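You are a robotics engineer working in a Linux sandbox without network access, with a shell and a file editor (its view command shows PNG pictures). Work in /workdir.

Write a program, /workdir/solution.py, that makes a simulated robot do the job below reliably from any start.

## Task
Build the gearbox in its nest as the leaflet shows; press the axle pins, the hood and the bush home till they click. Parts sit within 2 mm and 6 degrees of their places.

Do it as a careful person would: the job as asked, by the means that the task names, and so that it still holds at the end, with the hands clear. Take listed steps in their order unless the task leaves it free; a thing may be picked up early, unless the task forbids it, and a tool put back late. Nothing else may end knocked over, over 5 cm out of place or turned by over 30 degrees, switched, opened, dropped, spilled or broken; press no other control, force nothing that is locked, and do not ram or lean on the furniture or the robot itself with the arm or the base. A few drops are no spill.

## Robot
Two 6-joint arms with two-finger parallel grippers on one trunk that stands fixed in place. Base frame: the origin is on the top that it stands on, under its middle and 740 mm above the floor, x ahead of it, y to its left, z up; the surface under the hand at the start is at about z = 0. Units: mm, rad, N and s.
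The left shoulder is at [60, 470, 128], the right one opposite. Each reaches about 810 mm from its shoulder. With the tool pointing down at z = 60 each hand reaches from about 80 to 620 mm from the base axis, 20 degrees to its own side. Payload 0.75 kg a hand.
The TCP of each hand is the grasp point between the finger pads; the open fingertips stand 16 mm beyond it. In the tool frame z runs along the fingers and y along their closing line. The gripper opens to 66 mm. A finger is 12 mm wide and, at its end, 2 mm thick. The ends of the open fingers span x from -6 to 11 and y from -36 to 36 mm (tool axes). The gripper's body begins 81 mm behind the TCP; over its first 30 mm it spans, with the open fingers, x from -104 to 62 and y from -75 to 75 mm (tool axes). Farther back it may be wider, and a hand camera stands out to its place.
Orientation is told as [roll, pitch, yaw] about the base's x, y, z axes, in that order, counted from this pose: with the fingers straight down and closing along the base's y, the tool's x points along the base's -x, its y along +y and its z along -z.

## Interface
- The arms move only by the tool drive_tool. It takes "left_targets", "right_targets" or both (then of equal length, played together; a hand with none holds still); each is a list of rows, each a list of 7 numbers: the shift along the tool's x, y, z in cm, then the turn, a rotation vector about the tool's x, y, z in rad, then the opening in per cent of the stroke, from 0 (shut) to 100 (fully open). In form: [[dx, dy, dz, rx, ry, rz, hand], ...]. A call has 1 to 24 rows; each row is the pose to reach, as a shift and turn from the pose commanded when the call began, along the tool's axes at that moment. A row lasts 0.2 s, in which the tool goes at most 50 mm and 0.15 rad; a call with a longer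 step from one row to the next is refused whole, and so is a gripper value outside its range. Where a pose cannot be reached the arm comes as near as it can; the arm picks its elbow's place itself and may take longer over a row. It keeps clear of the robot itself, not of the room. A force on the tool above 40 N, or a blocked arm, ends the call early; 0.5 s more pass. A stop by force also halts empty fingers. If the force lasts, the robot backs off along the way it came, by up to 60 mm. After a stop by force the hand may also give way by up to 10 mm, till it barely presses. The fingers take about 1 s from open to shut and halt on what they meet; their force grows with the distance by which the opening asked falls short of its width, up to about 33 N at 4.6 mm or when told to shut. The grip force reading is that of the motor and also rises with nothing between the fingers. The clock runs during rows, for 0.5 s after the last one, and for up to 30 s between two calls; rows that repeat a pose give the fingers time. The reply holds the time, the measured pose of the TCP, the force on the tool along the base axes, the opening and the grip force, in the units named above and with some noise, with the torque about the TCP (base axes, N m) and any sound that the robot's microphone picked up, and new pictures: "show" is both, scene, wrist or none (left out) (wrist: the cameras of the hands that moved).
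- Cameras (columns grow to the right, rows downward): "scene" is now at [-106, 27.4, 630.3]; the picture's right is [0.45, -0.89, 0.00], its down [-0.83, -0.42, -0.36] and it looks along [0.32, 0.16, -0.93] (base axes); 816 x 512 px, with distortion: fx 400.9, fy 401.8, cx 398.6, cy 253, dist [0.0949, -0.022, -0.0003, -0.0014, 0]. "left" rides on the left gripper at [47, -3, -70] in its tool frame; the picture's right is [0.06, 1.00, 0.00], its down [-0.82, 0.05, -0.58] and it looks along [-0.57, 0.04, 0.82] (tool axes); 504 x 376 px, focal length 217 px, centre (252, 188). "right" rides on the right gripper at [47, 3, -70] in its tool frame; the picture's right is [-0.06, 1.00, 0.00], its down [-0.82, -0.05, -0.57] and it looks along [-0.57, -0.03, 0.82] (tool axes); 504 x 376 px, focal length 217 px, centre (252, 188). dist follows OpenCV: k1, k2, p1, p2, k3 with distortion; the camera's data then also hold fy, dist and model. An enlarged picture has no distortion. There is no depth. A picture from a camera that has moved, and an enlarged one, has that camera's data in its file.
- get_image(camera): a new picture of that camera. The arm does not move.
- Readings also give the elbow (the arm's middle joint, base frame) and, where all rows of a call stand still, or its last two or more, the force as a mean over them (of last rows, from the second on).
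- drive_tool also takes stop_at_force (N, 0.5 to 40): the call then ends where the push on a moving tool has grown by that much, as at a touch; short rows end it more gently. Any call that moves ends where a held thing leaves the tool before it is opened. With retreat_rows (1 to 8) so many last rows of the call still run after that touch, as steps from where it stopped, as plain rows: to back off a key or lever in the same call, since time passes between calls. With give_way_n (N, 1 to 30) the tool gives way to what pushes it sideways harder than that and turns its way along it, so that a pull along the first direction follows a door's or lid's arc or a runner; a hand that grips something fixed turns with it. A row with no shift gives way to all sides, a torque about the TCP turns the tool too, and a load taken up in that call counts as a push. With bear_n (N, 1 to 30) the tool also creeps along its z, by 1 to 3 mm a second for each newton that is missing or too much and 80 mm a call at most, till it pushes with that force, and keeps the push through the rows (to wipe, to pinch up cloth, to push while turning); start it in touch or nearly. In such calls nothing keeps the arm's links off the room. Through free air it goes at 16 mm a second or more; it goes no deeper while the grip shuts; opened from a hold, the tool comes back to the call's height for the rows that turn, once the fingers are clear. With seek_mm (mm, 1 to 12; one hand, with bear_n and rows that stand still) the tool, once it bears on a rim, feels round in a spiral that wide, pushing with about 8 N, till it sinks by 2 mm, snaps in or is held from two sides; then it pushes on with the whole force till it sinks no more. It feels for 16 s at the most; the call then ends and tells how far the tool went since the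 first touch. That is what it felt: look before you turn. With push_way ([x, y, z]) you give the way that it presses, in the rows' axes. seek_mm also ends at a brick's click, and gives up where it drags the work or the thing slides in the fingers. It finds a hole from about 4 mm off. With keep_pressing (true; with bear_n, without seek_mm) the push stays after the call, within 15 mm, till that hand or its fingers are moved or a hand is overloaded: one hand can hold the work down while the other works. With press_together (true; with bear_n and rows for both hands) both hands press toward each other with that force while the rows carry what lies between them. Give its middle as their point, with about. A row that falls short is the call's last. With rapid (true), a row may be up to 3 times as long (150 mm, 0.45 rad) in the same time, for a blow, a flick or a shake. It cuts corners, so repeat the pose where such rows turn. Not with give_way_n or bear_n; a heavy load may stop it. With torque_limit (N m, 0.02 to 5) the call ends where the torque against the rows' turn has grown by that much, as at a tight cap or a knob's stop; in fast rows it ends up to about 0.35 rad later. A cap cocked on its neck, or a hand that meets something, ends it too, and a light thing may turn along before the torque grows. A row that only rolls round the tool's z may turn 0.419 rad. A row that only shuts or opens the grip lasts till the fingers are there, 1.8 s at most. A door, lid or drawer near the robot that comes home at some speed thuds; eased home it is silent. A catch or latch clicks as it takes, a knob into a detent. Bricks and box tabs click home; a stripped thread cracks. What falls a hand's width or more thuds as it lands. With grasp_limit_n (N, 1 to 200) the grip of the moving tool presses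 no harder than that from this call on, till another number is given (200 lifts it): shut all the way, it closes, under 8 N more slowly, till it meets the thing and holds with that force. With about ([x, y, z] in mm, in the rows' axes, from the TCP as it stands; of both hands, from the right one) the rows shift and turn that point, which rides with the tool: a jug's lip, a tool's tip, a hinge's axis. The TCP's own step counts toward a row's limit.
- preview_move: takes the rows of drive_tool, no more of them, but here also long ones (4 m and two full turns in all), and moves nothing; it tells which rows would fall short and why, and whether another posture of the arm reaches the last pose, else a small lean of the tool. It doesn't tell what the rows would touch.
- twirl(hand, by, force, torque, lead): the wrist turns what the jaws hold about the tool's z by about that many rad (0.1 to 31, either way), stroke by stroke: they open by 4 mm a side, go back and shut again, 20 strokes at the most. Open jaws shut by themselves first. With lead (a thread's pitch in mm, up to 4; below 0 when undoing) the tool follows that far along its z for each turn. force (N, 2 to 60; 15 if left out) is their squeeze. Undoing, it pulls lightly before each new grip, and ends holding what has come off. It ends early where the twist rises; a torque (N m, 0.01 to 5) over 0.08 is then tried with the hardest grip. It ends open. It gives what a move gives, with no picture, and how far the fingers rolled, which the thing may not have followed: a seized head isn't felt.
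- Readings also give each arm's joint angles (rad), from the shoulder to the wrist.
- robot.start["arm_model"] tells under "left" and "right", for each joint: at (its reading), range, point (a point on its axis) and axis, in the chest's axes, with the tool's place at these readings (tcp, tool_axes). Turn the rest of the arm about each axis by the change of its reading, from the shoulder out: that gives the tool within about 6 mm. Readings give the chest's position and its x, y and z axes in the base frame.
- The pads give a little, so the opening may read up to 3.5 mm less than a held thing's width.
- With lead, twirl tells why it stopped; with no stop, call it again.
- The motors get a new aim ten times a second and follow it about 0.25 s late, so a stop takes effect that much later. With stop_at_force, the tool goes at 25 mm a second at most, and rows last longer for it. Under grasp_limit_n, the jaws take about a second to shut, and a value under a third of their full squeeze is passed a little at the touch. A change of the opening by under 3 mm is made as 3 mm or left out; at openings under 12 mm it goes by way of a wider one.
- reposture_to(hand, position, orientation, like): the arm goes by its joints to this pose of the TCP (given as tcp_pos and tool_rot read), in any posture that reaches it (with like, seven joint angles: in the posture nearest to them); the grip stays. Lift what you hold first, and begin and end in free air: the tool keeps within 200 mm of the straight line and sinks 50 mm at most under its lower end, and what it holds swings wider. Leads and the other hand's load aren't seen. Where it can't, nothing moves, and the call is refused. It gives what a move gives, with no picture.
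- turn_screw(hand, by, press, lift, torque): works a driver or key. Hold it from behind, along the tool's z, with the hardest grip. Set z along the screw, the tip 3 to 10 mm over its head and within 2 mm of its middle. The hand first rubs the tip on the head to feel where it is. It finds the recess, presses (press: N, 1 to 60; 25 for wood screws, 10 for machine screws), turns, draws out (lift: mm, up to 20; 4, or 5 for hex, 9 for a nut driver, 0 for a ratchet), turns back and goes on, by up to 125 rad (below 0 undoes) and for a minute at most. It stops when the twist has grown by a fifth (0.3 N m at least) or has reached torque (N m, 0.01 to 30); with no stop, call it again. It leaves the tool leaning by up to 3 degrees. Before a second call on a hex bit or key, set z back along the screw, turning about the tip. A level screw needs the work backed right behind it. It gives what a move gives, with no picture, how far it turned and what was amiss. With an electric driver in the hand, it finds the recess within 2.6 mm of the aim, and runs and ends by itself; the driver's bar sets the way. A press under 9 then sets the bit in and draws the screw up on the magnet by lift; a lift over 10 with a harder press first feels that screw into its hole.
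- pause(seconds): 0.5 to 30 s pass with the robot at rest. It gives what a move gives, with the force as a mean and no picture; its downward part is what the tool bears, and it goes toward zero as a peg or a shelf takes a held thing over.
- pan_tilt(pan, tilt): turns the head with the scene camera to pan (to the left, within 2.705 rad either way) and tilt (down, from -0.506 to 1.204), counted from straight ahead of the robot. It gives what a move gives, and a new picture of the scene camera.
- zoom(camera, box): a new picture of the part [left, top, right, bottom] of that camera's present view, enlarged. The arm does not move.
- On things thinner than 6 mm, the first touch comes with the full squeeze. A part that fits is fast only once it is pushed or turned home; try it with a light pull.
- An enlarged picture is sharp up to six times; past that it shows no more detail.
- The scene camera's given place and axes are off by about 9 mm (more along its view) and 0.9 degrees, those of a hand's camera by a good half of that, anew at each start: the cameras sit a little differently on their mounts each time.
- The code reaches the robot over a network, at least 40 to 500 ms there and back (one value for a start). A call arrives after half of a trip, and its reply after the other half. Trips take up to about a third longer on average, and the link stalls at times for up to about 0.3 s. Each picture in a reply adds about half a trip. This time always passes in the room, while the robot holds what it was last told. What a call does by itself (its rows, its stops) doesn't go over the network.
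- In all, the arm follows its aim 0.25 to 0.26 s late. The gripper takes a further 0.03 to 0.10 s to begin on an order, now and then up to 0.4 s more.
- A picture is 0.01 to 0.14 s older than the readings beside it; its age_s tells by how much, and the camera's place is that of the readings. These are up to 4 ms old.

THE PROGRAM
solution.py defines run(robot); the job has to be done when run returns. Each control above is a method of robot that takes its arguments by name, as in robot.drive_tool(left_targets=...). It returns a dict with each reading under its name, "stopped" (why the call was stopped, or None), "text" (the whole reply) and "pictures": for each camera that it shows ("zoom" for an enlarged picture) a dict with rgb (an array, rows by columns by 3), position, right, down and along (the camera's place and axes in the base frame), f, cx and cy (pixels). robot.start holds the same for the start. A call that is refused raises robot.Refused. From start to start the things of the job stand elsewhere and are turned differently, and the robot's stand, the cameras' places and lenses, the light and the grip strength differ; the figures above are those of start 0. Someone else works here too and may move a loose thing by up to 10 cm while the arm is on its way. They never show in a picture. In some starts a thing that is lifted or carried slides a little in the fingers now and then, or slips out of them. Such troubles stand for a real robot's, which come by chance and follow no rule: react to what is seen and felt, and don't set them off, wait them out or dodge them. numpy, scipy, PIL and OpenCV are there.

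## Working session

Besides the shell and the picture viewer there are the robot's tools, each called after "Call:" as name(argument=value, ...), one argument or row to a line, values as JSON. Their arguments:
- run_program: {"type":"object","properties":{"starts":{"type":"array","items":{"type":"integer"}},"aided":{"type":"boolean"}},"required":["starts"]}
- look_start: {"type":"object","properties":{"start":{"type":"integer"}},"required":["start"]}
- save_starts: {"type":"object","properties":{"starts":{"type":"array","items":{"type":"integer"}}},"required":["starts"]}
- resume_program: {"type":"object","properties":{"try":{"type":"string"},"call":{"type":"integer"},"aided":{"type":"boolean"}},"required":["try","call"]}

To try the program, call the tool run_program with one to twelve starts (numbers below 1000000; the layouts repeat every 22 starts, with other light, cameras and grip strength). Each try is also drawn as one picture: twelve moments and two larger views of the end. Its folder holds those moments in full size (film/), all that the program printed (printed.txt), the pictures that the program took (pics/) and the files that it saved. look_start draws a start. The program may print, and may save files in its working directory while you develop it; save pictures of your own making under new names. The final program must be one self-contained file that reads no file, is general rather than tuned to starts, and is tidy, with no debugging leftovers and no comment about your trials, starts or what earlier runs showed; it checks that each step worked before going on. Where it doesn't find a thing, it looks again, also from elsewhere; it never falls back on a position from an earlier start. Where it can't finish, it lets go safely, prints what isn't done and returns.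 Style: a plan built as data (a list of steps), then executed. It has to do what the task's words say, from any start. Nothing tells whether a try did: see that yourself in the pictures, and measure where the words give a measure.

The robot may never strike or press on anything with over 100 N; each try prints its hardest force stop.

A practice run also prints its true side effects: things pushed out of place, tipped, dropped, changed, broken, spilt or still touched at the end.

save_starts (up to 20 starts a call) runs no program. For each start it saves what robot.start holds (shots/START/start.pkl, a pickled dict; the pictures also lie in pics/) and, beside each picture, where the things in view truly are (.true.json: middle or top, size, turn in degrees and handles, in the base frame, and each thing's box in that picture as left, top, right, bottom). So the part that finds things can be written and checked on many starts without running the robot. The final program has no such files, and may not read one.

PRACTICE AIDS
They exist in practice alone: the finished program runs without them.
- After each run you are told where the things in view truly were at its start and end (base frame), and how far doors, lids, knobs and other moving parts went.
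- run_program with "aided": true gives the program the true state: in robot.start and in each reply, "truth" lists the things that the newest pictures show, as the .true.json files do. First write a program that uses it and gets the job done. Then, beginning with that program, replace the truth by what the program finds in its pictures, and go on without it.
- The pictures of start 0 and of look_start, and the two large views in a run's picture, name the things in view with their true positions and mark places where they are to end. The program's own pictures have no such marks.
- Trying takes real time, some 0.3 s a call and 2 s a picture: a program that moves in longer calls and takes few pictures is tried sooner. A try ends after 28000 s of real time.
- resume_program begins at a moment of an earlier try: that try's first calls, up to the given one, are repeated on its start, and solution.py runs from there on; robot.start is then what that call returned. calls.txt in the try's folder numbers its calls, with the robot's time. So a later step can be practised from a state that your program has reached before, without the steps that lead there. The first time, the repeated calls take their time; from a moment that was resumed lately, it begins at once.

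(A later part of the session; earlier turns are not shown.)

```bash
cd /workdir && cat src/i_job.py
```

```text
# ---------------------------------------------------------------- knowing where things are

PANS = [(0.55, -0.55), (1.15, -1.15), (0.0, 1.75, -1.75)]
SURVEY = [(0, 0, 95, 0, 0), (10, 30, 62, 0, 0), (40, 20, 65, 0.9, 0), (0, 0, 75, -1.1, 0), (0, -20, 62, 0.2, -0.4)]
SLOTS = (-35, 0, 35)
SURE, LIKELY = 0.33, 0.26


def believed(fit, name):
    if fit.score < LIKELY:
        raise Setback("the %s is nowhere to be seen" % name)
    return fit.pose


class Bench:
    """The hands and what is known of the things around them."""

    def __init__(self, robot):
        self.robot, self.ear = robot, Ear()
        self.hands = [Hand(robot, "left", self.ear), Hand(robot, "right", self.ear)]
        self.head, self.room, self.parts = Head(robot), Room(), make_parts()
        self.planner = Planner(robot, self.hands, self.room)
        self.nest = self.housing = self.rack = self.bare = None
        self.slots = list(SLOTS)
        self.views = []

    def travel(self, hand, goal):
        """Up, over and down to a pose, with the other hand out of the way."""
        if goal is not hand.home:
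            self.park([other for other in self.hands if other is not hand])
        load = hand.burden()
        start, above = cruising(hand.grip, load), cruising(goal, load)
        way = steps(hand.grip, start, 14) + self.room.route(hand, start, above, hand.opening, load) + steps(above, goal, 14)
        self.views = []
        if not hand.follow(hand.angles_along(way)):
            raise Setback("the %s hand was stopped on its way" % hand.side)

    def park(self, hands=None):
        for hand in self.hands if hands is None else hands:
            if norm(gap(hand.grip, hand.home)[:3]) > 40:
                self.travel(hand, hand.home)

    def search(self, shape, symmetry, rest):
        """The best fit of an upright thing as the head sees it; the head turns further till it is sure."""
        self.park()
        places, fits = table_places(search_step(shape), rest), []
        for pans in PANS:
            self.views += [self.head.overview(pan) for pan in pans if pan not in [view.pan for view in self.views]]
            fits += [identify(shape, symmetry, view, places) for view in self.views if view.pan in pans]
            note("  search", round(shape.radius), np.array([f.score for f in fits]), best_of(fits).pose[:3, 3], np.degrees(yaw_of(best_of(fits).pose)), np.degrees(tilt_of(best_of(fits).pose)))  #dev
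            if best_of(fits).score > SURE:
                break
        return best_of(fits)

    def inspect(self, part, place):
        """The best fit of a part that may lie any way up near a place, as a hand sees it."""
        self.park()
        vantage = self.planner.vantage(place)
        if vantage is None:
            return Fit(np.eye(4))
        hand, shape = vantage.hand, part.shape
        hand.jaws = STROKE
        self.travel(hand, vantage.pick)
        view, fits = hand.look(), []
        places = np.r_[place[:2], 12] + lattice(np.eye(3)[:2], (70, 70), (shape.radius / 4,) * 2)
        for patch in patches(shape, part.symmetry, view, places, 3):
            if best_of(fits).score < 0.42:
                views = [view, hand.look(patch, 2 * shape.radius + 24)]
                fits.append(spot_fallen(shape, part.symmetry, patch, views))
                note("  inspect", part.name, patch, fits[-1].score, carry(fits[-1].pose, shape.middle), "tilt", np.degrees(tilt_of(fits[-1].pose)), "pic", views[-1].n); mark("inspect", views, [(part.name, fits[-1].pose)])  #dev
        return best_of(fits)

    def track_down(self, part):
        """A part's best fit: near where it fell, or upright on the top, or any way up wherever its colours show."""
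        fell, part.fell = part.fell, None
        fit = Fit(np.eye(4)) if fell is None else self.inspect(part, fell)
        if fit.score < SURE:
            upright = self.search(part.shape, part.symmetry, part.rest)
            if upright.score > SURE:
                return upright
            places = [upright.pose[:3, 3]] * (upright.score > LIKELY)
            for view in self.views[:2]:
                places += patches(part.shape, part.symmetry, view, table_places(part.shape.radius / 4, 10), 3)
            for k, place in enumerate(places):
                if fit.score < SURE and all(norm(place[:2] - other[:2]) > 40 for other in places[:k]):
                    fit = best_of([fit, self.inspect(part, place)])
        return fit

    def survey(self):
        """Finds the nest, and by it learns how the joints and the head's camera err."""
        guess = self.nest = levelled(believed(self.search(NEST, 1, 0.0), "nest"))
        guess[2, 3], views = 0.0, self.views[:2]
        seen = [best_of(spot(NEST, [guess], view, 20, spread(20, 20, 10, 0.02, 0.02, 0.1))) for view in views]
        for view, fit in zip(views, seen):
            self.head.align(view, fit.pose, guess)
        self.room.leaflet = find_leaflet(views).pose
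        for hand in self.hands:
            hand.sightings = []
            for x, y, z, yaw, pitch in SURVEY:
                grip = pitched(downward(guess[:3, 3] + [x, y * hand.sign, z], -hand.sign * (math.pi / 2 + yaw)), pitch)
                while self.room.clearance([grip], hand.opening)[0] < 25 and grip[0, 3] < 300:
                    grip[0, 3] += 5
                self.travel(hand, grip)
                self.sight_nest(hand, guess)
            if len(hand.sightings) < 3:
                raise Setback("the %s hand's camera does not find the nest" % hand.side)
        for view, fit in zip(views, seen):
            self.head.align(view, fit.pose, self.nest)
        note("  nest", self.nest[:3, 3], np.degrees(yaw_of(self.nest)), [np.round(h.offsets * 1e3) for h in self.hands])  #dev
        note("  res", np.abs([gap(h.chain.forward(q + h.offsets)[0] @ s, self.nest) * DEG for h in self.hands for q, s in h.sightings]).max(0))  #dev
        self.room.leaflet = find_leaflet(views).pose
        self.head.covers.append((LEAFLET, self.room.leaflet))
        self.housing, self.bare = raised(self.nest, NEST_FLOOR), bare_places(views)
        self.park()
        self.views = views

    def sight_nest(self, hand, guess):
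        views, first = [hand.look()], not hand.sightings
        heights, yaws, reach, tilt = ((-12, 0, 12), np.arange(-2, 3) * 0.04, 35, 0.08) if first else ((0,), (0,), 15, 0.04)
        starts = [self.nest @ flat_pose(0, 0, z, yaw) for z in heights for yaw in yaws]
        prior = spread(20, 20, 8, tilt, tilt, 0.1)
        fit = best_of(spot(NEST, starts, views[0], reach, prior))
        if fit.score > 0.3:
            views.append(hand.look(carry(fit.pose, NEST.middle), 110))
            fit = refine(NEST, fit.pose, views, prior, 1.5)
            hand.sightings.append((views[-1].q, inv(views[-1].grip) @ fit.pose))
            note("  nest", fit.score, fit.count, gap(fit.pose, self.nest) * DEG, "pic", views[-1].n); mark("nest", views, [("nest", fit.pose)])  #dev
            self.nest = calibrate(self.hands, guess)

    def find(self, part):
        if not part.pin:
            part.pose = believed(self.track_down(part), part.name)
        elif not self.slots:
            raise Setback("no pin is left in the rack")
        else:
            self.rack = believed(self.search(RACK, 2, 5.0), "rack of pins") if self.rack is None else self.rack
            part.pose = self.rack @ pose((self.slots[0], 0, 0))

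    def find_parts(self):
        for part in self.parts.values():
            if part.pose is None and not part.pin:
                self.find(part)

    def clutter(self, part):
        """Points on the known things other than the part."""
        things = [(NEST, self.nest)] + [(other.shape, other.pose) for other in self.parts.values() if other.name != part.name]
        things += [(self.racked(), self.rack)] * (not part.pin)
        return cKDTree(np.vstack([carry(where, shape.cloud()) for shape, where in things if where is not None]))

    def racked(self):
        shape = Shape().add(RACK, np.eye(4))
        for x in self.slots:
            shape.add(PIN, pose((x, 0, 0)))
        return shape.done()

    def assembly(self, nest, but=None):
        """What is built so far, in the housing's frame."""
        shape = Shape().add(NEST, pose(-NEST_FLOOR * UP)) if nest else Shape()
        for part in self.parts.values():
            if part.seated and part is not but:
                shape.add(part.shape, part.seat)
        return shape.done()

    def sight_assembly(self, views, others=()):
        """The housing's pose as a hand's camera now has it."""
        fit = refine_about(self.assembly(True), self.housing, views, spread(1.2, 1.2, 0.5, 0.004, 0.004, 0.01), 2.2, others)
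        if self.parts["housing"].seated and not any(shape.radius > 50 for shape, _ in others):
            others = [*others, (NEST, raised(fit.pose, -NEST_FLOOR))]
            fit = refine_about(self.assembly(False), fit.pose, views, spread(0.5, 0.5, 0.15, 0.002, 0.002, 0.006), 0.9, others)
        note("  asm", fit.score, fit.count, gap(fit.pose, self.housing) * DEG)  #dev
        return fit.pose if fit.score > 0.25 else self.housing

    def sight_part(self, hand, part):
        """Finds a loose part, and any close beside it, from above."""
        view = hand.look()
        if part.pin:
            return self.sight_pin(hand, part, view)
        fits = spot_loose(part.shape, part.symmetry, part.pose, view, 20)[:3]
        views = [view, hand.look(carry(fits[0].pose, part.shape.middle), part.span)] if fits else []
        prior = spread(5, 5, 4, 0.08, 0.08, 0.2)
        fit = best_of(refine_round(part.shape, part.symmetry, fit.pose, views, prior, 2) for fit in fits)
        if fits and tilt_of(fit.pose) < 0.05:
            fit = refine(part.shape, fit.pose, views, spread(5, 5, 4, 0.012, 0.012, 0.2), 1.5, anchor=levelled(fit.pose))
        note("  sight", part.name, np.array([f.score for f in fits]), fit.score, judged(part.shape, fit, view).score, fit.pose[:3, 3], np.degrees(tilt_of(fit.pose)), gap(fit.pose, part.pose) * DEG, "pic", view.n); mark("sight", views, [(part.name, fit.pose)])  #dev
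        if judged(part.shape, fit, view).score < LIKELY:
            part.pose, part.fell = None, part.pose[:3, 3]
            raise Setback("the %s is not where it was" % part.name)
        part.pose = fit.pose
        for other in self.parts.values():
            if other is not part and not other.seated and not other.pin and other.pose is not None:
                if norm(gap(other.pose, part.pose)[:2]) < other.shape.radius + part.shape.radius + 20:
                    fit = best_of(spot_loose(other.shape, other.symmetry, other.pose, view, 12))
                    other.pose = fit.pose if fit.score > 0.45 and fit.count > 50 else other.pose

    def sight_pin(self, hand, part, view):
        starts = [self.rack @ flat_pose(0, 0, z, yaw) for z in (-5, 0, 5) for yaw in np.arange(-2, 3) * 0.05]
        prior = spread(20, 20, 5, 0.006, 0.006, 0.2)
        fit = best_of(judged(RACK, fit, view) for fit in spot(RACK, [levelled(start) for start in starts], view, 20, prior))
        if fit.score < LIKELY:
            self.rack = part.pose = None
            raise Setback("the rack of pins is not where it was")
        views = [view, hand.look(carry(fit.pose, (self.slots[0], 0, 10)), 70)]
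        self.rack = best_of(refine(self.racked(), raised(levelled(fit.pose), z), views, prior, 1.5) for z in (-2, 0, 2)).pose
        pin = refine(PIN, self.rack @ pose((self.slots[0], 0, 0)), views[1:], spread(0.2, 0.2, 0.3, 0.03, 0.03, 1e-4), 1.5, [(RACK, self.rack)])
        note("  sight rack", fit.score, "pin", pin.score, self.rack[:3, 3], gap(pin.pose, part.pose) * DEG, "pic", view.n); mark("rack", views, [("rack", self.rack), ("pin 1", pin.pose)])  #dev
        part.pose = self.rack @ pose((self.slots[0], 0, 0))
        if pin.score < 0.3:
            self.slots.append(self.slots.pop(0))
            part.pose = None
            raise Setback("no pin stands in that hole of the rack")

    def sight_again(self, hand, part):
        """Corrects a loose part's pose from close by."""
        shape, where = (self.racked(), self.rack) if part.pin else (part.shape, part.pose)
        views = hand.looks(carry(part.pose, part.shape.middle), 50 if part.pin else part.span)
        fit = refine(shape, where, views, spread(3, 3, *((1.2, 0.015, 0.015) if tilt_of(where) < 0.1 else (3, 0.05, 0.05)), 0.05), 3)
        note("  again", fit.score, gap(fit.pose, where) * DEG, "pic", views[-1].n); mark("again", views, [("rack" if part.pin else part.name, fit.pose)])  #dev
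        if fit.score < 0.3:
            part.pose, part.fell = None, part.pose[:3, 3]
            raise Setback("the %s has moved" % part.name)
        part.pose = fit.pose @ inv(where) @ part.pose
        self.rack = fit.pose if part.pin else self.rack

    def sight_load(self, hand, first=False):
        """Finds how the part sits in the fingers, where it may have slid or swung; returns the pictures."""
        part = hand.load
        views = hand.looks(carry(hand.grip @ hand.held, part.shape.middle * [1, 1, 0]), max(45, part.span - 7))
        grip = views[-1].grip
        if part.pin:
            prior = in_axes(grip, *np.array([0.6, 0.25, 0.25, 0.01, 0.02, 1e-4]) * (1 if first else 0.3))
            pitches, shifts, margin = np.arange(-6, 7) * 0.035, np.arange(-1.5, 6.1, 0.25)[:, None] * -UP, 0.12
        else:
            prior = in_axes(grip, 1.5, 0.4, 0.8, 0.015, 0.06, 0.1 if part.gear else 0.015 if part.symmetry else 1e-4)
            pitches, shifts, margin = np.linspace(-1, 1, 5) * min(0.2, 5 / part.shape.radius), lattice(grip[:3, [0, 2]].T, (7, 7), (0.4, 0.4)), 0.06
        fit = refine_round(part.shape, part.symmetry * first, grip @ hand.held, views, prior)
        swung = [grip @ pose(-4 * UP, turn((0, pitch, 0))) @ pose(4 * UP) @ hand.held for pitch in pitches]
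        slack, least = max(2, 0.5 * views[-1].f / norm(grip[:3, 3] - views[-1].frame[:3, 3])), fit.score + margin
        for start in sweep(part.shape, [t @ flat_pose(0, 0, 0, yaw) for t in swung for yaw in phases(part.symmetry, 3)], shifts, views[-1], slack):
            other = refine(part.shape, start, views, prior, 1.5)
            note("     other", other.score - least + margin, gap(inv(grip) @ other.pose, hand.held) * DEG) if part.pin else 0  #dev
            fit = other if other.score > max(least, fit.score) else fit
        note("  held", fit.score, fit.count, gap(inv(grip) @ fit.pose, hand.held) * DEG, "pic", views[-1].n); mark("held", views, [(part.name, fit.pose)])  #dev
        hand.held = inv(grip) @ fit.pose
        return views

    def sight_seat(self, hand, part):
        """How high over its seat a part stands, or None where it is not on its way into it."""
        seat = self.housing @ part.seat
        offset = (hand.grip @ hand.mount)[:3, 3] - seat[:3, 3]
        back = max(0.0, 0.5 * offset[2] - norm(offset[:2]))
        grip = nudged(hand.grip, np.r_[back * unit(hand.grip[:2, 0]), 0, 0, 0, 0])
< truncated lines 254-341 >
....hold, 12) + 4, pace=5)
        hand.rise(22)

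    def free_place(self, part):
        """A place on the bare top from which the part is easily brought to its seat."""
        places, room = self.bare
        room = np.minimum(room, self.clutter(part).query(places)[0])
        cost = np.linalg.norm(places[:, :2] - (220, 0.15 * part.pose[1, 3]), axis=1) + 20 * np.maximum(part.shape.radius + 30 - room, 0)
        return places[np.argmin(cost)]

    def free_poses(self, part):
        return [flat_pose(*self.free_place(part), yaw_of(self.housing) + side * math.pi / 2) for side in (1, -1)]

    def set_aside(self, part):
        """Puts a part down on the bare top."""
        self.park()
        clutter = self.clutter(part)
        options = [(self.planner.choose(part, clutter, place), place) for place in self.free_poses(part)]
        hand = self.take(part, min(options, key=lambda option: np.inf if option[0] is None else option[0].cost)[1])
        self.put_down(hand, hand.grasp.seat @ inv(hand.grasp.hold))

    def put_down(self, hand, place):
        self.travel(hand, raised(place, 14) @ inv(hand.held))
        if unit(hand.grasp.way)[2] > 0.99:
            self.sight_load(hand, True)
        hand.settle(raised(place, 5) @ inv(hand.held), (4, 2.5, 0.03, 0.1))
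        hand.sink(gap(hand.grip @ hand.held, place)[2] + 3)
        self.release(hand)

    def stand_up(self, part):
        """Finds a part, and turns it over on the bare top for as long as it has fallen too far to be taken as usual."""
        for _ in range(4):
            if part.pose is None:
                self.find(part)
            self.park()
            tilt, clutter = tilt_of(part.pose), self.clutter(part)
            if tilt < 0.2 or tilt < STEEP and self.planner.choose(part, clutter, self.free_poses(part)[0]) is not None:
                return
            grasp = self.planner.upending(part, clutter, self.free_place(part))
            if grasp is None:
                part.pose, part.fell = None, part.pose[:3, 3]
                raise Setback("no hand can take the %s as it lies" % part.name)
            note("UPEND", part.name, grasp.hand.side, grasp.cost, "width", grasp.width, "leans", np.degrees(np.arcsin([(part.pose @ grasp.pick)[2, 0], grasp.seat[2, 0]])), "tilts", np.degrees([tilt, tilt_of(grasp.seat @ inv(grasp.hold))]), grasp.hold[:3, 3])  #dev
            self.put_down(self.grab(part, grasp), grasp.seat @ inv(grasp.hold))
            part.pose, part.fell = None, grasp.seat[:3, 3]
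        raise Setback("the %s does not stand up" % part.name)

    def clear_nest(self):
        """Takes away what lies in the nest, or where the hands will work beside it."""
        self.find_parts()
        for part in self.parts.values():
            for move in (self.stand_up, self.set_aside):
                if part.pose is not None and not part.seated:
                    points = np.abs(carry(inv(self.housing) @ part.pose, part.shape.cloud()))
                    if ((points[:, 0] < 78) & (points[:, 1] < 44)).any():
                        note("ASIDE", part.name)  #dev
                        move(part)

    def fit(self, name):
        """Brings a part to its seat and sees that it is home, and that all before it still are."""
        part, hand = self.parts[name], None
        if not part.placed:
            hand = self.bring(part)
        self.confirm(part, hand)
        self.secure(part)

    def bring(self, part):
        """Takes a part from where it lies to its seat; returns the hand that did."""
        hand = next((hand for hand in self.hands if hand.load is part), None)
        if hand is None:
            self.stand_up(part)
            clutter, seat = self.clutter(part), self.housing @ part.seat
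            direct, free = (self.planner.choose(part, clutter, goal) for goal in (seat, None))
            if free is not None and not part.pin and (direct is None or direct.cost > free.cost + 15):
                note("ASIDE", part.name, direct and direct.cost, free.cost)  #dev
                self.set_aside(part)
            hand = self.take(part, seat)
        clicks = self.ear.clicks
        part.felt = self.insert(hand, part, facing(hand.grasp.seat))
        part.clicked = part.click and self.ear.clicks > clicks
        if part.click:
            self.push(hand, part, self.housing @ part.seat @ inv(hand.held))
        self.release(hand)
        part.placed, part.clicked = True, part.click and self.ear.clicks > clicks
        return hand

    def confirm(self, part, hand=None):
        """Looks at a part in its seat, and presses it down where it has not clicked or stands proud."""
        for attempt in range(3):
            if part.seated or part.clicked:
                break
            hand = hand or self.hover(part, 0.0, 30).hand
            height = self.sight_seat(hand, part)
            if height is None:
                part.placed, part.pose, part.fell = False, None, (self.housing @ part.seat)[:3, 3]
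                raise Setback("the %s is not in its seat" % part.name)
            if height < 0.7 and attempt == 2 if part.click else min(height, (height + part.felt) / 2) < 2.0:
                break
            if attempt == 2:
                part.placed, part.pose = part.pin, raised(self.housing @ part.seat, height)
                raise Setback("the %s does not go home" % part.name)
            hand = self.press_on(part, max(height, 0.0))
        part.pose, part.seated = self.housing @ part.seat, True

    def secure(self, last):
        """Presses parts home again for as long as fewer catches are heard to hold than have clicked."""
        clicked = [part for part in self.parts.values() if part.clicked]
        suspects = [part for part in clicked if not (part.pin and self.parts["hood"].seated)]
        suspects.sort(key=lambda part: (part.name != last.on, part is not last))
        for part in suspects:
            room = min([7.0] + [24 - 2.5 + FLOOR - gear.seat[2, 3] - gear.shape.high[2] for gear in self.parts.values() if gear.on == part.name and gear.seated])
            for pinched in (room, 0) if part.pin and room > 2.5 else (0,):
                if self.ear.clicks - self.ear.pops < len(clicked):
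                    note("SECURE", part.name, pinched)  #dev
                    self.press_on(part, 0.0, pinched)
        self.ear.clicks, self.ear.pops = len(clicked), 0

    def insert(self, hand, part, yaw):
        """Lowers the held part as far as it goes without force, a gear till it can slide; returns its height over the seat."""
        housing, clicks, top = self.housing, self.ear.clicks, max(part.entry, *part.gates, 0)
        within = np.array([1.2, 1.8, 0.022, 0.03 if part.round else 0.012])

        def goal(height, yaw=None):
            if part.symmetry != 1:
                angle = wrap((facing(hand.grip) if yaw is None else yaw) - facing(housing @ part.seat @ inv(hand.held)))
                part.seat = part.seat @ flat_pose(0, 0, 0, angle if part.round else math.pi * round(angle / math.pi))
            return raised(housing @ part.seat, height) @ inv(hand.held)

        def left():
            return gap(hand.grip @ hand.held, housing @ part.seat)[2]

        def level(height):
            return hand.grip[2, 3] - left() + height

        def caught():
            return left() < part.catch or self.ear.clicks > clicks

        def look(views):
            return self.sight_assembly(views, [(part.shape, hand.grip @ hand.held)])

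        above = goal(top + 15, yaw)
        above[:2, 3] += unit(above[:2, 3]) * max(0, 9 - self.room.clearance([above], hand.opening, hand.burden())[0])
        self.travel(hand, above)
        for number, peck in enumerate(PECKS):
            if number == 0 or part.pin:
                housing = look(self.sight_load(hand, not part.pin))
                hand.settle(goal(top), within * [2, 1.5, 1.3, 1.5], hand.held[:3, 3], 11)
            for gate in part.gates * (number == 0):
                hand.settle(goal(gate + 3.5), within, hand.held[:3, 3])
                hand.line(goal(part.entry + 5.5), pace=4)
            hand.settle(goal(part.entry), within, hand.held[:3, 3], 5.5)
            hand.creep(max(left() - part.entry - 3.5, 0.5))
            housing = look(hand.looks((hand.grip @ hand.held)[:3, 3], 45) if part.pin else self.sight_load(hand))
            aside = turn((0, 0, facing(hand.grip)))[:, :2] @ peck
            hand.close_in(nudged(goal(part.entry - 0.5), np.r_[aside, 0, 0, 0]), hand.held[:3, 3])
            note("  hover", gap(hand.grip @ hand.held, housing @ part.seat) * DEG, "entry", part.entry, peck)  #dev
            hand.creep_to(level(part.entry - (4.5 if part.gear else 3.2)), 5.5)
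            note("  sunk", gap(hand.grip @ hand.held, housing @ part.seat) * DEG, hand.force)  #dev
            if part.gear and caught():
                return left()
            if left() < max(part.entry - (1.2 if part.pin else 2.2 if part.round else 1), part.catch):
                hand.creep_to(level(part.catch - 1 if part.gear else -3), 3, plumb=True)
                note("  down", gap(hand.grip @ hand.held, housing @ part.seat) * DEG, hand.force)  #dev
                for radius in (0.8, 1.5)[:1 if part.round else 2]:
                    if not (caught() and (part.click or part.gear or left() < 1.2)) and left() < part.entry - 2.5 * part.pin:
                        hand.wiggle(radius)
                        hand.creep_to(level(-3), 1, plumb=True)
                        note("  wiggled", gap(hand.grip @ hand.held, housing @ part.seat) * DEG, hand.force)  #dev
            if caught():
                return left()
            hand.relax()
            hand.sink(left() - part.entry - (10 if part.pin else 5.5))
        raise Setback("the %s does not enter its seat" % part.name)

    def push(self, hand, part, home, again=False):
        """Presses harder and harder till the part clicks; home is where the grip will then be."""
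        clicks, start = self.ear.clicks, hand.grip
        for force in FORCES if part.click else FORCES[:1]:
            if (part.clicked and not again) or self.ear.clicks > clicks:
                break
            if gap(hand.grip, home)[2] < -3 or norm(gap(hand.grip, start)[:2]) > 3.5:
                break
            if part.pin and hand.fills(part.width) and hand.force[2] > PIN_GRIP:
                break
            hand.press(force)
            note("  press", force, gap(hand.grip, home) * DEG, hand.force)  #dev
        part.clicked |= part.click and self.ear.clicks > clicks

    def hover(self, part, height, above, pinched=0.0):
        """Brings fingertips over the top of a part that stands so high over its seat; returns their grasp."""
        top = part.top(pinched)
        top.pose = raised(self.housing @ part.seat, height)
        self.park()
        grasp = self.planner.choose(top, self.clutter(part))
        if grasp is None:
            raise Setback("no hand can press on the %s" % part.name)
        grasp.hand.jaws = top.opening
        self.travel(grasp.hand, raised(top.pose @ grasp.pick, above + pinched))
        return grasp

    def press_on(self, part, height, pinched=0.0):
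        """Pushes a part home with the fingertips on its top, or pinching it so deep; returns the hand that did."""
        grasp = self.hover(part, height, 12, pinched)
        hand, where, caught = grasp.hand, raised(self.housing @ part.seat, height), self.ear.clicks - self.ear.pops
        views = hand.looks(carry(where, part.shape.middle), part.span)
        home = self.sight_assembly(views, [(part.shape, where)]) @ part.seat @ grasp.pick
        hand.settle(raised(home, height), (1.2, 1.8, 0.04, 0.1), above=6 + pinched)
        hand.creep(3)
        hand.steer(raised(home, height), 0.4)
        hand.creep_to(home[2, 3] + (height + 0.5 if pinched else -3), 4)
        if pinched:
            hand.steer(raised(home, height), 0.3)
            hand.set_jaws(0)
        if self.ear.clicks - self.ear.pops <= caught:
            self.push(hand, part, home, again=True)
        part.clicked |= part.click and self.ear.clicks - self.ear.pops > caught
        hand.relax()
        if pinched:
            hand.set_jaws(part.width + 8)
        hand.rise(30)
        return hand

    def recover(self, giving_up=False):
        """Leaves the hands above the work and empty, but for a pin, which would not stand."""
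        for hand in self.hands:
            if hand.load is not None and (giving_up or not hand.load.pin):
                part = hand.load
                part.pose = hand.grip @ hand.held
                place = min(self.free_poses(part), key=lambda place: abs(twist(hand, place @ inv(hand.held))))
                if unit(hand.grasp.way)[2] < 0.99:
                    place = downward(place[:3, 3], bearing(hand, place[:3, 3])) @ hand.held
                    place = raised(place, -carry(place, part.shape.cloud())[:, 2].min())
                self.put_down(hand, place)
                part.pose, part.fell = None, place[:3, 3]
            if hand.grip[2, 3] < CRUISE - 8:
                hand.rise(CRUISE - hand.grip[2, 3])

    def withdraw(self):
        self.recover(True)
        self.park()


# ---------------------------------------------------------------- the plan

PLAN = [
    ("find the nest", Job.survey),
    ("find the parts", Job.find_parts),
    ("clear the nest", Job.clear_nest),
    ("set the housing into the nest", Job.fit, "housing"),
    ("press the first axle pin home", Job.fit, "pin 1"),
    ("press the second axle pin home", Job.fit, "pin 2"),
    ("press the third axle pin home", Job.fit, "pin 3"),
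    ("lay the motor into its pocket", Job.fit, "motor"),
    ("set the driver board on its studs", Job.fit, "driver board"),
    ("put the white gear on its pin", Job.fit, "white gear"),
    ("put the yellow gear on its pin", Job.fit, "yellow gear"),
    ("put the red gear on its pin", Job.fit, "red gear"),
    ("put the output gear on its shaft", Job.fit, "output gear"),
    ("press the hood home", Job.fit, "hood"),
    ("press the bush home", Job.fit, "bush"),
    ("take the hands away", Job.withdraw),
]
ATTEMPTS = 7


def carry_out(job, action, arguments):
    """Tries a step till it has worked; returns whether it has."""
    for _ in range(ATTEMPTS):
        try:
            job.recover()
            action(job, *arguments)
            return True
        except (Setback, job.robot.Refused) as setback:
            note("SETBACK", setback)  #dev
            print("Setback:", setback)
    return False


def run(robot):
    job = Job(robot)
    for number, (title, action, *arguments) in enumerate(PLAN):
        note("==", title, "call", robot.n, "clock", max(hand.reply["clock"] for hand in job.hands))  #dev
        if not carry_out(job, action, arguments):
            carry_out(job, Job.withdraw, ())
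            print("Not done:", "; ".join(step[0] for step in PLAN[number:-1]))
            return
    print("The gearbox is built.")
```

```bash
cd /workdir && sed -n 245,345p src/i_job.py
```

```text
        hand.held = inv(grip) @ fit.pose
        return views

    def sight_seat(self, hand, part):
        """How high over its seat a part stands, or None where it is not on its way into it."""
        seat = self.housing @ part.seat
        offset = (hand.grip @ hand.mount)[:3, 3] - seat[:3, 3]
        back = max(0.0, 0.5 * offset[2] - norm(offset[:2]))
        grip = nudged(hand.grip, np.r_[back * unit(hand.grip[:2, 0]), 0, 0, 0, 0])
        if part.pin and self.room.clearance([grip], hand.opening)[0] > 8:
            hand.line(grip)
        views = hand.looks(carry(seat, part.shape.middle), part.span)
        housing = self.sight_assembly(views, [(part.shape, seat)])
        slack = 0.6 if part.long else 0.25
        prior = spread(slack, slack, 2, 0.015, 0.015, 0.1 if part.symmetry > 2 else 0.02)
        others, seat = [(self.assembly(True, part), housing)], housing @ part.seat
        fit = best_of(refine_round(part.shape, part.symmetry, raised(seat, z), views, prior, 1.5, others) for z in np.arange(0, min(part.entry + 2, 8), 1.5))
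        miss = gap(fit.pose, seat)
        note("  seat", fit.score, fit.count, miss * DEG, "pic", views[-1].n); mark("seat", views, [(part.name, fit.pose), ("assembly", housing)])  #dev
        if fit.score < (0.5 if part.pin else 0.35) or norm(miss[:2]) > 2:
            return None
        if part.name == "housing":
            shift = np.clip(carry(inv(housing), fit.pose[:3, 3])[:2], -0.4, 0.4)
            self.housing = self.nest @ flat_pose(*shift, NEST_FLOOR, np.clip(miss[5], -0.006, 0.006))
        part.seat = part.seat @ flat_pose(0, 0, 0, miss[5] * (part.symmetry > 2))
        return miss[2] + norm(miss[3:5]) * part.shape.radius * 0.5


def bare_places(views):
    """Places on the top ahead of the robot, each with its distance from anything that is not the bare top."""
    places = lattice(np.eye(3)[:2], (200, 380), (4, 4)) + [220, 0, 0]
    bare = np.min([view.lookup(cv2.blur(agreement(view, TABLE, 0.8, 0.15), (5, 5)), places) for view in views], 0) > 0.35
    ahead = places[bare & (places[:, 0] > 150) & (places[:, 0] < 340) & (np.abs(places[:, 1]) < 280)][::3]
    return ahead, cKDTree(places[~bare]).query(ahead)[0]


# ---------------------------------------------------------------- handling the parts

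FORCES, PIN_GRIP, STEEP = (6, 11, 16, 21), 17, 0.75
PECKS = [(0, 0), (0, 0), (-0.8, 0), (0.8, 0), (0, 0), (0, 0.8), (0, -0.8), (-1.5, 0), (1.5, 0), (0, 0)]


class Job(Bench):
    def take(self, part, seat):
        """Picks a part up so that it can be put at a pose; returns the hand that holds it."""
        self.park()
        grasp = self.plan(part, seat)
        grasp.hand.jaws = grasp.opening
        self.travel(grasp.hand, cruising(part.pose @ grasp.pick))
        self.sight_part(grasp.hand, part)
        return self.grab(part, self.plan(part, seat, [grasp.hand]))

    def grab(self, part, grasp):
        def pick(share):
            return part.pose @ pose(share * grasp.way) @ grasp.pick

        hand = grasp.hand
        hand.jaws = grasp.opening
        self.travel(hand, pick(1))
        self.sight_again(hand, part)
        hand.settle(pick(0.92), (1.5, 2.5, 0.03, 0.03))
        hand.line(pick(0.08), pace=5)
        hand.settle(pick(0), (1.0, 0.9, 0.03, 0.03), tries=4)
        miss = gap(inv(part.pose) @ hand.grip, grasp.pick)
        hand.set_jaws(0)
        note("  shut", hand.opening, grasp.width, miss * DEG)  #dev
        if not hand.fills(grasp.width):
            hand.set_jaws(grasp.opening)
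            hand.line(pick(1), pace=5)
            part.pose, part.fell = None, part.pose[:3, 3]
            raise Setback("the fingers missed the %s" % part.name)
        closing = grasp.hold[:3, 1]
        hand.held = inv(nudged(grasp.hold, np.r_[miss[:3] - closing * (closing @ miss[:3]), closing * (closing @ miss[3:])]))
        hand.load, hand.grasp = part, grasp
        if part.pin:
            self.slots.pop(0)
        hand.line(nudged(hand.grip, np.r_[12 * (part.pose[:3, 2] if tilt_of(part.pose) < 0.3 else UP), 0, 0, 0]), pace=4)
        if part.pin:
            hand.rise(10)
            self.sight_load(hand, True)
        return hand

    def plan(self, part, seat, hands=None):
        grasp = self.planner.choose(part, self.clutter(part), seat, hands)
        if grasp is None:
            raise Setback("no hand can take the %s as it lies" % part.name)
        note("  plan", grasp.hand.side, grasp.cost, "pitch", np.degrees(np.arcsin(np.clip(norm(grasp.hold[:2, 2]), 0, 1))), "shift", grasp.hold[:2, 3], "twist", np.degrees([twist(grasp.hand, part.pose @ grasp.pick), twist(grasp.hand, grasp.seat)]))  #dev
        return grasp

    def release(self, hand):
        part, where = hand.load, hand.grip @ hand.held
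        hand.relax()
        hand.load, part.pose = None, where
        hand.set_jaws(min(STROKE, hand.grasp.width + (8 if part.click or part.long else 4)))
        if unit(hand.grasp.way)[2] < 0.99:
            hand.line(hand.grip @ pose(-20 * UP), pace=5)
        hand.rise(min(part.shape.high[2] - part.hold, 12) + 4, pace=5)
        hand.rise(22)

    def free_place(self, part):
        """A place on the bare top from which the part is easily brought to its seat."""
```

```bash
cd /workdir && cat src/e_hand.py src/e_head.py src/f_parts.py src/g_room.py
```

```text
# ---------------------------------------------------------------- hands with their cameras

OFFSET_SPREAD = np.array([0.03, 0.02, 0.02, 0.06, 0.04, 0.04])


def downward(place, yaw):
    """The grip's pose with the fingers straight down and its camera looking along yaw."""
    return pose(place, turn((0, 0, yaw)) @ TOOL_DOWN)


def pitched(grip, pitch):
    return grip @ pose(rot=turn((0, pitch, 0)))


def in_axes(t, *sigmas):
    """Information of errors that are independent along and about the axes of a pose."""
    rot = np.kron(np.eye(2), t[:3, :3])
    return rot @ spread(*sigmas) @ rot.T


class Hand(Arm):
    def __init__(self, robot, side, ear):
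        super().__init__(robot, side, ear)
        self.sign = 1 if side == "left" else -1
        self.base = np.array([60.0, 470.0 * self.sign])
        self.home = downward((300, 300 * self.sign, 200), -0.6 * self.sign)
        self.load = self.held = self.grasp = None
        self.sightings = []
        view = View(robot.start["pictures"][side])
        self.nominal = self.mount = inv(self.told) @ view.read
        self.pairs = [(0.2 * np.eye(6), np.zeros(6))]
        view.frame = self.mount
        fingers, home = finger_shape(self.opening), np.eye(4)
        guesses = sweep(fingers, [home], lattice(np.eye(3), (19.5, 19.5, 19.5), (1.5, 1.5, 1.5)), view, 3)
        fit = best_of(refine(fingers, g, [view], spread(9, 9, 9, 0.01, 0.01, 0.01), anchor=home) for g in guesses)
        self.mount = inv(fit.pose) @ self.mount
        self.whole, self.gain = view, balance(view)

    def send(self, aims):
        done = super().send(aims)
        if self.load is not None and not self.fills(self.grasp.width):
            part, where = self.load, self.grip @ self.held
            self.load, part.pose, part.fell = None, None, where[:3, 3]
            raise Setback("the %s slipped out of the fingers" % part.name)
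        return done

    def fills(self, width):
        """Whether the shut jaws have something of this width between them."""
        return max(width - 4.5, 1.2) < self.opening < width + 1.5

    def burden(self):
        """Points that bound what the hand holds, in the grip frame."""
        return np.zeros((0, 3)) if self.load is None else carry(self.held, self.load.outline())

    def look(self, point=None, span=None):
        """A picture from the hand: all of it, or enlarged to show span mm round a point."""
        if point is None:
            reply = self.robot.get_image(camera=self.side)
        else:
            whole = self.whole
            whole.frame = self.grip @ self.mount
            pixel, depth = whole.project(point)
            size = np.array([whole.width, whole.height])
            box = np.round(size * np.clip(span * whole.f / depth / whole.height, 1 / 6, 1))
            corner = np.round(np.clip(pixel - box / 2, 0, size - box))
            reply = self.robot.zoom(camera=self.side, box=[int(v) for v in np.r_[corner, corner + box]])
        view = View(reply["pictures"][self.side if point is None else "zoom"])
        self.ear.hear(reply)
        self.reconcile(view.read @ inv(self.nominal))
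        self.gain = balance(view) if self.gain is None else self.gain
        view.grip, view.q, view.gain = self.grip, self.q, self.gain
        view.frame = view.grip @ self.mount
        view.covers = [(MAST, np.eye(4))]
        view.cover(finger_shape(self.opening + 0.6, 70), view.grip)
        return view

    def reconcile(self, read):
        """Takes the pose that came with a picture, and learns how far the readings of the TCP lie off such poses."""
        self.pairs.append((np.c_[np.eye(3), read[:3, :3]], read[:3, 3] - self.told[:3, 3]))
        self.bias = np.linalg.lstsq(*(np.concatenate(column) for column in zip(*self.pairs)), rcond=None)[0]
        self.sense(read)

    def looks(self, point, span):
        return [self.look(), self.look(point, span)]


def calibrate(hands, nest):
    """Fits each arm's joint offsets, and the nest's pose, to all sightings of the nest."""

    def misses(x):
        where = flat_pose(*x[12:])
        out = [x[:12] / np.tile(OFFSET_SPREAD, 2), gap(where, nest)[[0, 1, 2, 5]] / [12, 12, 1.5, 0.05]]
        for hand, offsets in zip(hands, (x[:6], x[6:12])):
            for q, seen in hand.sightings:
                out.append(gap(hand.chain.forward(q + offsets)[0] @ seen, where) / [0.5, 0.5, 0.5, 0.008, 0.008, 0.004])
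        return np.concatenate(out)

    start = np.r_[hands[0].offsets, hands[1].offsets, nest[:3, 3], yaw_of(nest)]
    x = least_squares(misses, start, loss="soft_l1", f_scale=2.0, x_scale="jac").x
    hands[0].offsets, hands[1].offsets = x[:6], x[6:12]
    return flat_pose(*x[12:])


# ---------------------------------------------------------------- the head

AREA = np.array([(-280.0, -450.0), (430.0, 450.0)])
HEAD_TILT, DETAIL = 1.204, 1.6


def lens(view):
    """The matrix from directions in the base frame to a view's pixels."""
    return np.array([[view.f, 0, view.cx - 0.5], [0, view.f, view.cy - 0.5], [0, 0, 1]]) @ view.frame[:3, :3].T


def table_places(step, z):
    places = lattice(np.eye(3)[:2], (AREA[1] - AREA[0]) / 2 - 25, (step, step))
    return places + [*AREA.mean(0), z]


class Head:
    def __init__(self, robot):
        self.robot = robot
        self.slants = {}
        self.covers = [(MAST, np.eye(4))]

    def overview(self, pan):
        """A picture of the top as if taken straight down, put together from enlarged pictures."""
        whole = View(self.robot.pan_tilt(pan=pan, tilt=HEAD_TILT)["pictures"]["scene"])
        eye, gain = whole.frame[:3, 3], balance(whole)
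        rows, columns = (int(n) for n in (AREA[1] - AREA[0]) * DETAIL)
        cy, cx = (AREA[1] - eye[:2]) * DETAIL
        canvas = np.tile((TABLE / gain).astype(np.uint8), (rows, columns, 1))
        top = View(dict(rgb=canvas, f=eye[2] * DETAIL, cx=cx, cy=cy, position=eye, right=(0, -1, 0), down=(-1, 0, 0), along=(0, 0, -1)))
        size, pixels = np.array([whole.width, whole.height]), whole.project(table_places(30, 0))[0]
        for corner in lattice(np.eye(2), (1, 1), (1, 1)) * 0.32 + 0.32:
            low, high = corner * size, (corner + 0.36) * size
            if ((pixels > low) & (pixels < high)).all(1).sum() > 3:
                tile = View(self.robot.zoom(camera="scene", box=[int(v) for v in np.r_[low, high]])["pictures"]["zoom"])
                warp = lens(top) @ np.linalg.inv(lens(tile))
                cv2.warpPerspective(tile.rgb, warp, (columns, rows), top.rgb, borderMode=cv2.BORDER_TRANSPARENT)
        top.pan, top.camera, top.gain, top.covers = pan, whole.frame, gain, self.covers
        if self.slants:
            top.frame = top.camera @ self.slants[min(self.slants, key=lambda p: abs(p - pan))] @ inv(top.camera) @ top.read
        note_view(top)  #dev
        return top

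    def align(self, view, seen, true):
        """Learns how the camera sits on its mount from a level thing whose true pose is known."""
        fix = levelled(true) @ inv(levelled(seen))
        self.slants[view.pan] = inv(view.camera) @ fix @ view.camera
        view.frame = fix @ view.read


def find_leaflet(views):
    """Where the leaflet stands: the place with the most paper inside its outline and the most bare top outside it."""
    foot = [(0, y, 3, 1, 0, 0) for y in np.linspace(-200, 200, 24)]
    sides = [(-z / math.tan(LEAFLET_SLOPE), s * 210, z, 0, s, 0) for z in np.linspace(10, 150, 12) for s in (1, -1)]
    rim = np.array(foot + sides)
    shifts = lattice(np.eye(3)[:2], (90, 330), (4, 5)) + [-110, 0, 0]
    maps = [(view, likeness(view, PAPER, 2), agreement(view, TABLE, 0.8, 0.15)) for view in views]
    fits = []
    for yaw in np.radians(np.arange(-12, 13, 1.5)):
        inner, outer = (carry(flat_pose(0, 0, 0, yaw), rim[:, :3] + d * rim[:, 3:])[None] + shifts[:, None] for d in (-4, 5))
        score = sum((view.lookup(paper, inner) * view.lookup(bare, outer)).mean(1) for view, paper, bare in maps)
        fits.append(Fit(flat_pose(*shifts[np.argmax(score)], yaw), score.max()))
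    return best_of(fits)


# ---------------------------------------------------------------- the parts and their seats


class Part:
    """A part, how it is held and where it goes; poses of seats are in the housing's frame.

    hold is the height of the fingertips on the part and width the opening that it gives. symmetry is how many
    turns of the part look alike (0 for a plain round one). Heights over the seat: at gates the part passes
    something loosely, at entry it meets its fit, and below catch it is surely in it. on names what it rests on.
    """

    def __init__(self, name, shape, seat, hold, width, symmetry, entry, catch, gates=(), click=False, on=None, rest=3.0, lean=0.63):
        self.name, self.shape, self.seat, self.hold, self.width = name, shape, pose(seat), hold, width
        self.symmetry, self.entry, self.catch, self.gates = symmetry, entry, catch, gates
        self.click, self.on, self.rest, self.lean = click, on, rest, lean
        self.round, self.gear = symmetry not in (1, 2), symmetry > 2
        self.pin = name.startswith("pin")
        self.long = shape.radius > 50
        self.opening = min(STROKE, width + 13)
        self.span = min(90, 2 * shape.radius + 22)
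        self.pose = self.fell = None
        self.felt = np.inf
        self.placed = self.clicked = self.seated = False

    def turns(self):
        """The turns about its axis that leave the part as it is."""
        count = 24 if self.round else self.symmetry
        return [flat_pose(0, 0, 0, 2 * math.pi * k / count) for k in range(count)]

    def holds(self):
        """Poses of the grip on the part, each with how awkward it is."""
        out = []
        for shift in (0, -7, 7, -25, 25, -42, 42) if self.long else (0,):
            height = max(self.hold, 4.8) if abs(shift) > 7 else self.hold
            for pitch in np.arange(-3, 4) * 0.21:
                for yaw in (0,) if self.round else (0, math.pi / self.symmetry):
                    if abs(pitch) <= self.lean + 0.01:
                        grip = pitched(downward((shift, 0, height + 4.5 * abs(math.sin(pitch))), yaw), pitch)
                        out.append((grip, 1.5 * abs(pitch / self.lean) + abs(shift) / 15 + 1.5 * (abs(shift) > 7)))
        return out

    def top(self, pinched):
        """The part as fingertips meet it that press on its top, or pinch it just below."""
        top = copy.copy(self)
        top.hold, top.lean = self.shape.high[2] - pinched, 0.42
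        top.opening = self.opening - 4 if pinched else 0.0 if self.pin else min(self.width - 6.5, 40)
        if self.name == "housing":
            top.hold, top.opening = RIM + 1.8, self.width - 8
        return top

    def outline(self):
        """Points that bound the part."""
        return box_points(*zip(self.shape.low, self.shape.high), (7 if self.long else 2, 3, 2))


def make_parts():
    parts = [
        Part("housing", housing_shape(), (0, 0, 0), 2.5, 57.8, 1, 5.9, 2.6),
        Part("motor", motor_shape(), (*POCKET, FLOOR), 7.5, 20.0, 1, 5.6, 2.5),
        Part("driver board", driver_shape(), np.mean(STUDS, 0), 6.0, 12.1, 2, 5.1, 2.5),
        Part("output gear", output_gear_shape(), OUTPUT, 9.0, 14.0, 36, 8.4, 4.5),
        Part("hood", hood_shape(), (0, 0, RIM), 8.0, 58.0, 1, 2.0, 3.2, (14.8,), click=True),
        Part("bush", bush_shape(), (*OUTPUT[:2], RIM + HOOD_HEIGHT - 2.5), 4.5, 25.0, 0, 13.1, 3.5, click=True, on="hood", lean=0.42),
    ]
    gears = [("white gear", 26, WHITE), ("yellow gear", 28, YELLOW), ("red gear", 30, RED)]
    for k, ((x, y, z), (name, teeth, colour)) in enumerate(zip(AXLES, gears)):
        pin, depth, free = "pin %d" % (k + 1), z - FLOOR, FLOOR + 24 - z
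        parts.append(Part(pin, PIN, (x, y, FLOOR), 15.5, 4.0, 0, depth, 0.75 * depth - 0.5, click=True, lean=0.42))
        parts.append(Part(name, gear_shape(teeth, colour), (x, y, z), 4.8, 13.0, teeth, free, free - 3.5, on=pin, rest=13.0, lean=0.42))
    return {part.name: part for part in parts}


# ---------------------------------------------------------------- room to move

CRUISE = 58.0


def box_points(xs, ys, zs, counts):
    return np.stack(np.meshgrid(*(np.linspace(*ends, n) for ends, n in zip((xs, ys, zs), counts))), -1).reshape(-1, 3)


GRIPPER = np.vstack([
    box_points((-33, 28), (-75, 75), (-115, -97), (3, 7, 2)),
    box_points((30, 59), (-12, 12), (-112, -95), (2, 2, 2)),
    box_points((-106, -60), (-24, 24), (-160, -125), (2, 3, 2)),
    box_points((-25, 25), (-30, 30), (-215, -140), (2, 2, 3)),
])


def finger_points(opening, heights, across):
    return np.array([(x, side * (opening / 2 + min(1.6 + 0.46 * h, 24)), -h) for h in heights for side in (1, -1)
                     for x in np.linspace(-min(5 + 0.343 * h, 28), min(5 + 0.25 * h, 26), across)])


def placed(poses, points):
    """The points carried by each of the poses."""
    poses = np.asarray(poses)
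    return points @ poses[:, :3, :3].transpose(0, 2, 1) + poses[:, None, :3, 3]


def from_column(points, centre, radius, height):
    out, up = np.linalg.norm(points[..., :2] - centre, axis=-1) - radius, points[..., 2] - height
    return np.hypot(np.maximum(out, 0), np.maximum(up, 0)) + np.minimum(np.maximum(out, up), 0)


def facing(grip):
    """The way that a hand's camera looks over the top."""
    return math.atan2(-grip[0, 1], grip[1, 1])


def bearing(hand, place):
    return math.atan2(place[1] - hand.base[1], place[0] - hand.base[0])


def twist(hand, grip):
    """How far the hand is turned from facing away from its shoulder."""
    return wrap(facing(grip) - bearing(hand, grip[:3, 3]))


def between(hand, start, goal, place, share):
    """A grip at a place, with so much of the turn from start to goal done the way that the wrist allows."""
    leans = [downward((0, 0, 0), facing(t))[:3, :3].T @ t[:3, :3] for t in (start, goal)]
    yaw = bearing(hand, place) + twist(hand, start) * (1 - share) + twist(hand, goal) * share
    return downward(place, yaw) @ pose(rot=leans[0] @ turn(share * turn_of(leans[0].T @ leans[1])))


class Room:
    """The large things that a hand must keep clear of."""

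    def __init__(self):
        self.leaflet = None

    def distance(self, points):
        x, y, z = np.moveaxis(points, -1, 0)
        gaps = [from_column(points, 0, 51, 52), from_column(points, 0, 33, 102), x + 330]
        gaps.append(np.hypot(x + MAST_LEAN * np.maximum(z - 100, 0), y) * 0.95 - 20)
        for base in ((60, 470), (60, -470)):
            gaps += [from_column(points, base, 112, 88), from_column(points, base, 45, 260)]
        if self.leaflet is not None:
            x, y, z = np.moveaxis(carry(inv(self.leaflet), points), -1, 0)
            gaps.append(np.max([x * math.sin(LEAFLET_SLOPE) + z * math.cos(LEAFLET_SLOPE), np.abs(y) - 210, z - 265], 0) - 6)
        return np.min(gaps, 0)

    def clearance(self, grips, opening, load=np.zeros((0, 3)), floor=32.0):
        """For each pose of the grip, the least distance of the hand and its load from the room."""
        body = placed(grips, GRIPPER)
        rest = placed(grips, np.vstack([finger_points(opening, range(0, 81, 16), 3), load]))
        return np.min([self.distance(body).min(1), body[..., 2].min(1) - floor, self.distance(rest).min(1)], 0)

    def route(self, hand, start, goal, opening, load):
        """Poses from start to goal, by the shortest way round the room's things."""
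        ends = self.clearance([start, goal], opening, load)
        a, b = start[:3, 3], goal[:3, 3]
        corners = [np.r_[x, y * hand.sign, (a[2] + b[2]) / 2] for x in range(-60, 300, 50) for y in range(-40, 320, 50)]
        ways = [((a + b) / 2, 0.5)] + [(corner, share) for corner in corners for share in (0.5, 0.0, 1.0)]
        ways.sort(key=lambda way: round(norm(way[0] - a) + norm(way[0] - b) + 40 * abs(way[1] - 0.5)))
        swing = abs(twist(hand, goal) - twist(hand, start))
        best, least = None, np.inf
        for via, share in ways:
            path = []
            for p, q, s, t in ((a, via, 0.0, share), (via, b, share, 1.0)):
                count = int(max(norm(q - p) / 30, swing * (t - s) / 0.15)) + 1
                path += [between(hand, start, goal, p + (q - p) * k / count, s + (t - s) * k / count) for k in range(1, count + 1)]
            wanted = np.minimum(20, np.min([end - 1 + 0.08 * np.linalg.norm(np.array(path)[:, :3, 3] - p, axis=1) for end, p in zip(ends, (a, b))], 0))
            clear = self.clearance(path, opening, load)
            short = (wanted - clear).max()
            if short <= 0:
                return path
            if short < least and clear.min() > min(3, ends.min() - 1):
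                best, least = path, short
        if best is None:
            raise Setback("the %s hand has no clear way there" % hand.side)
        return best
```

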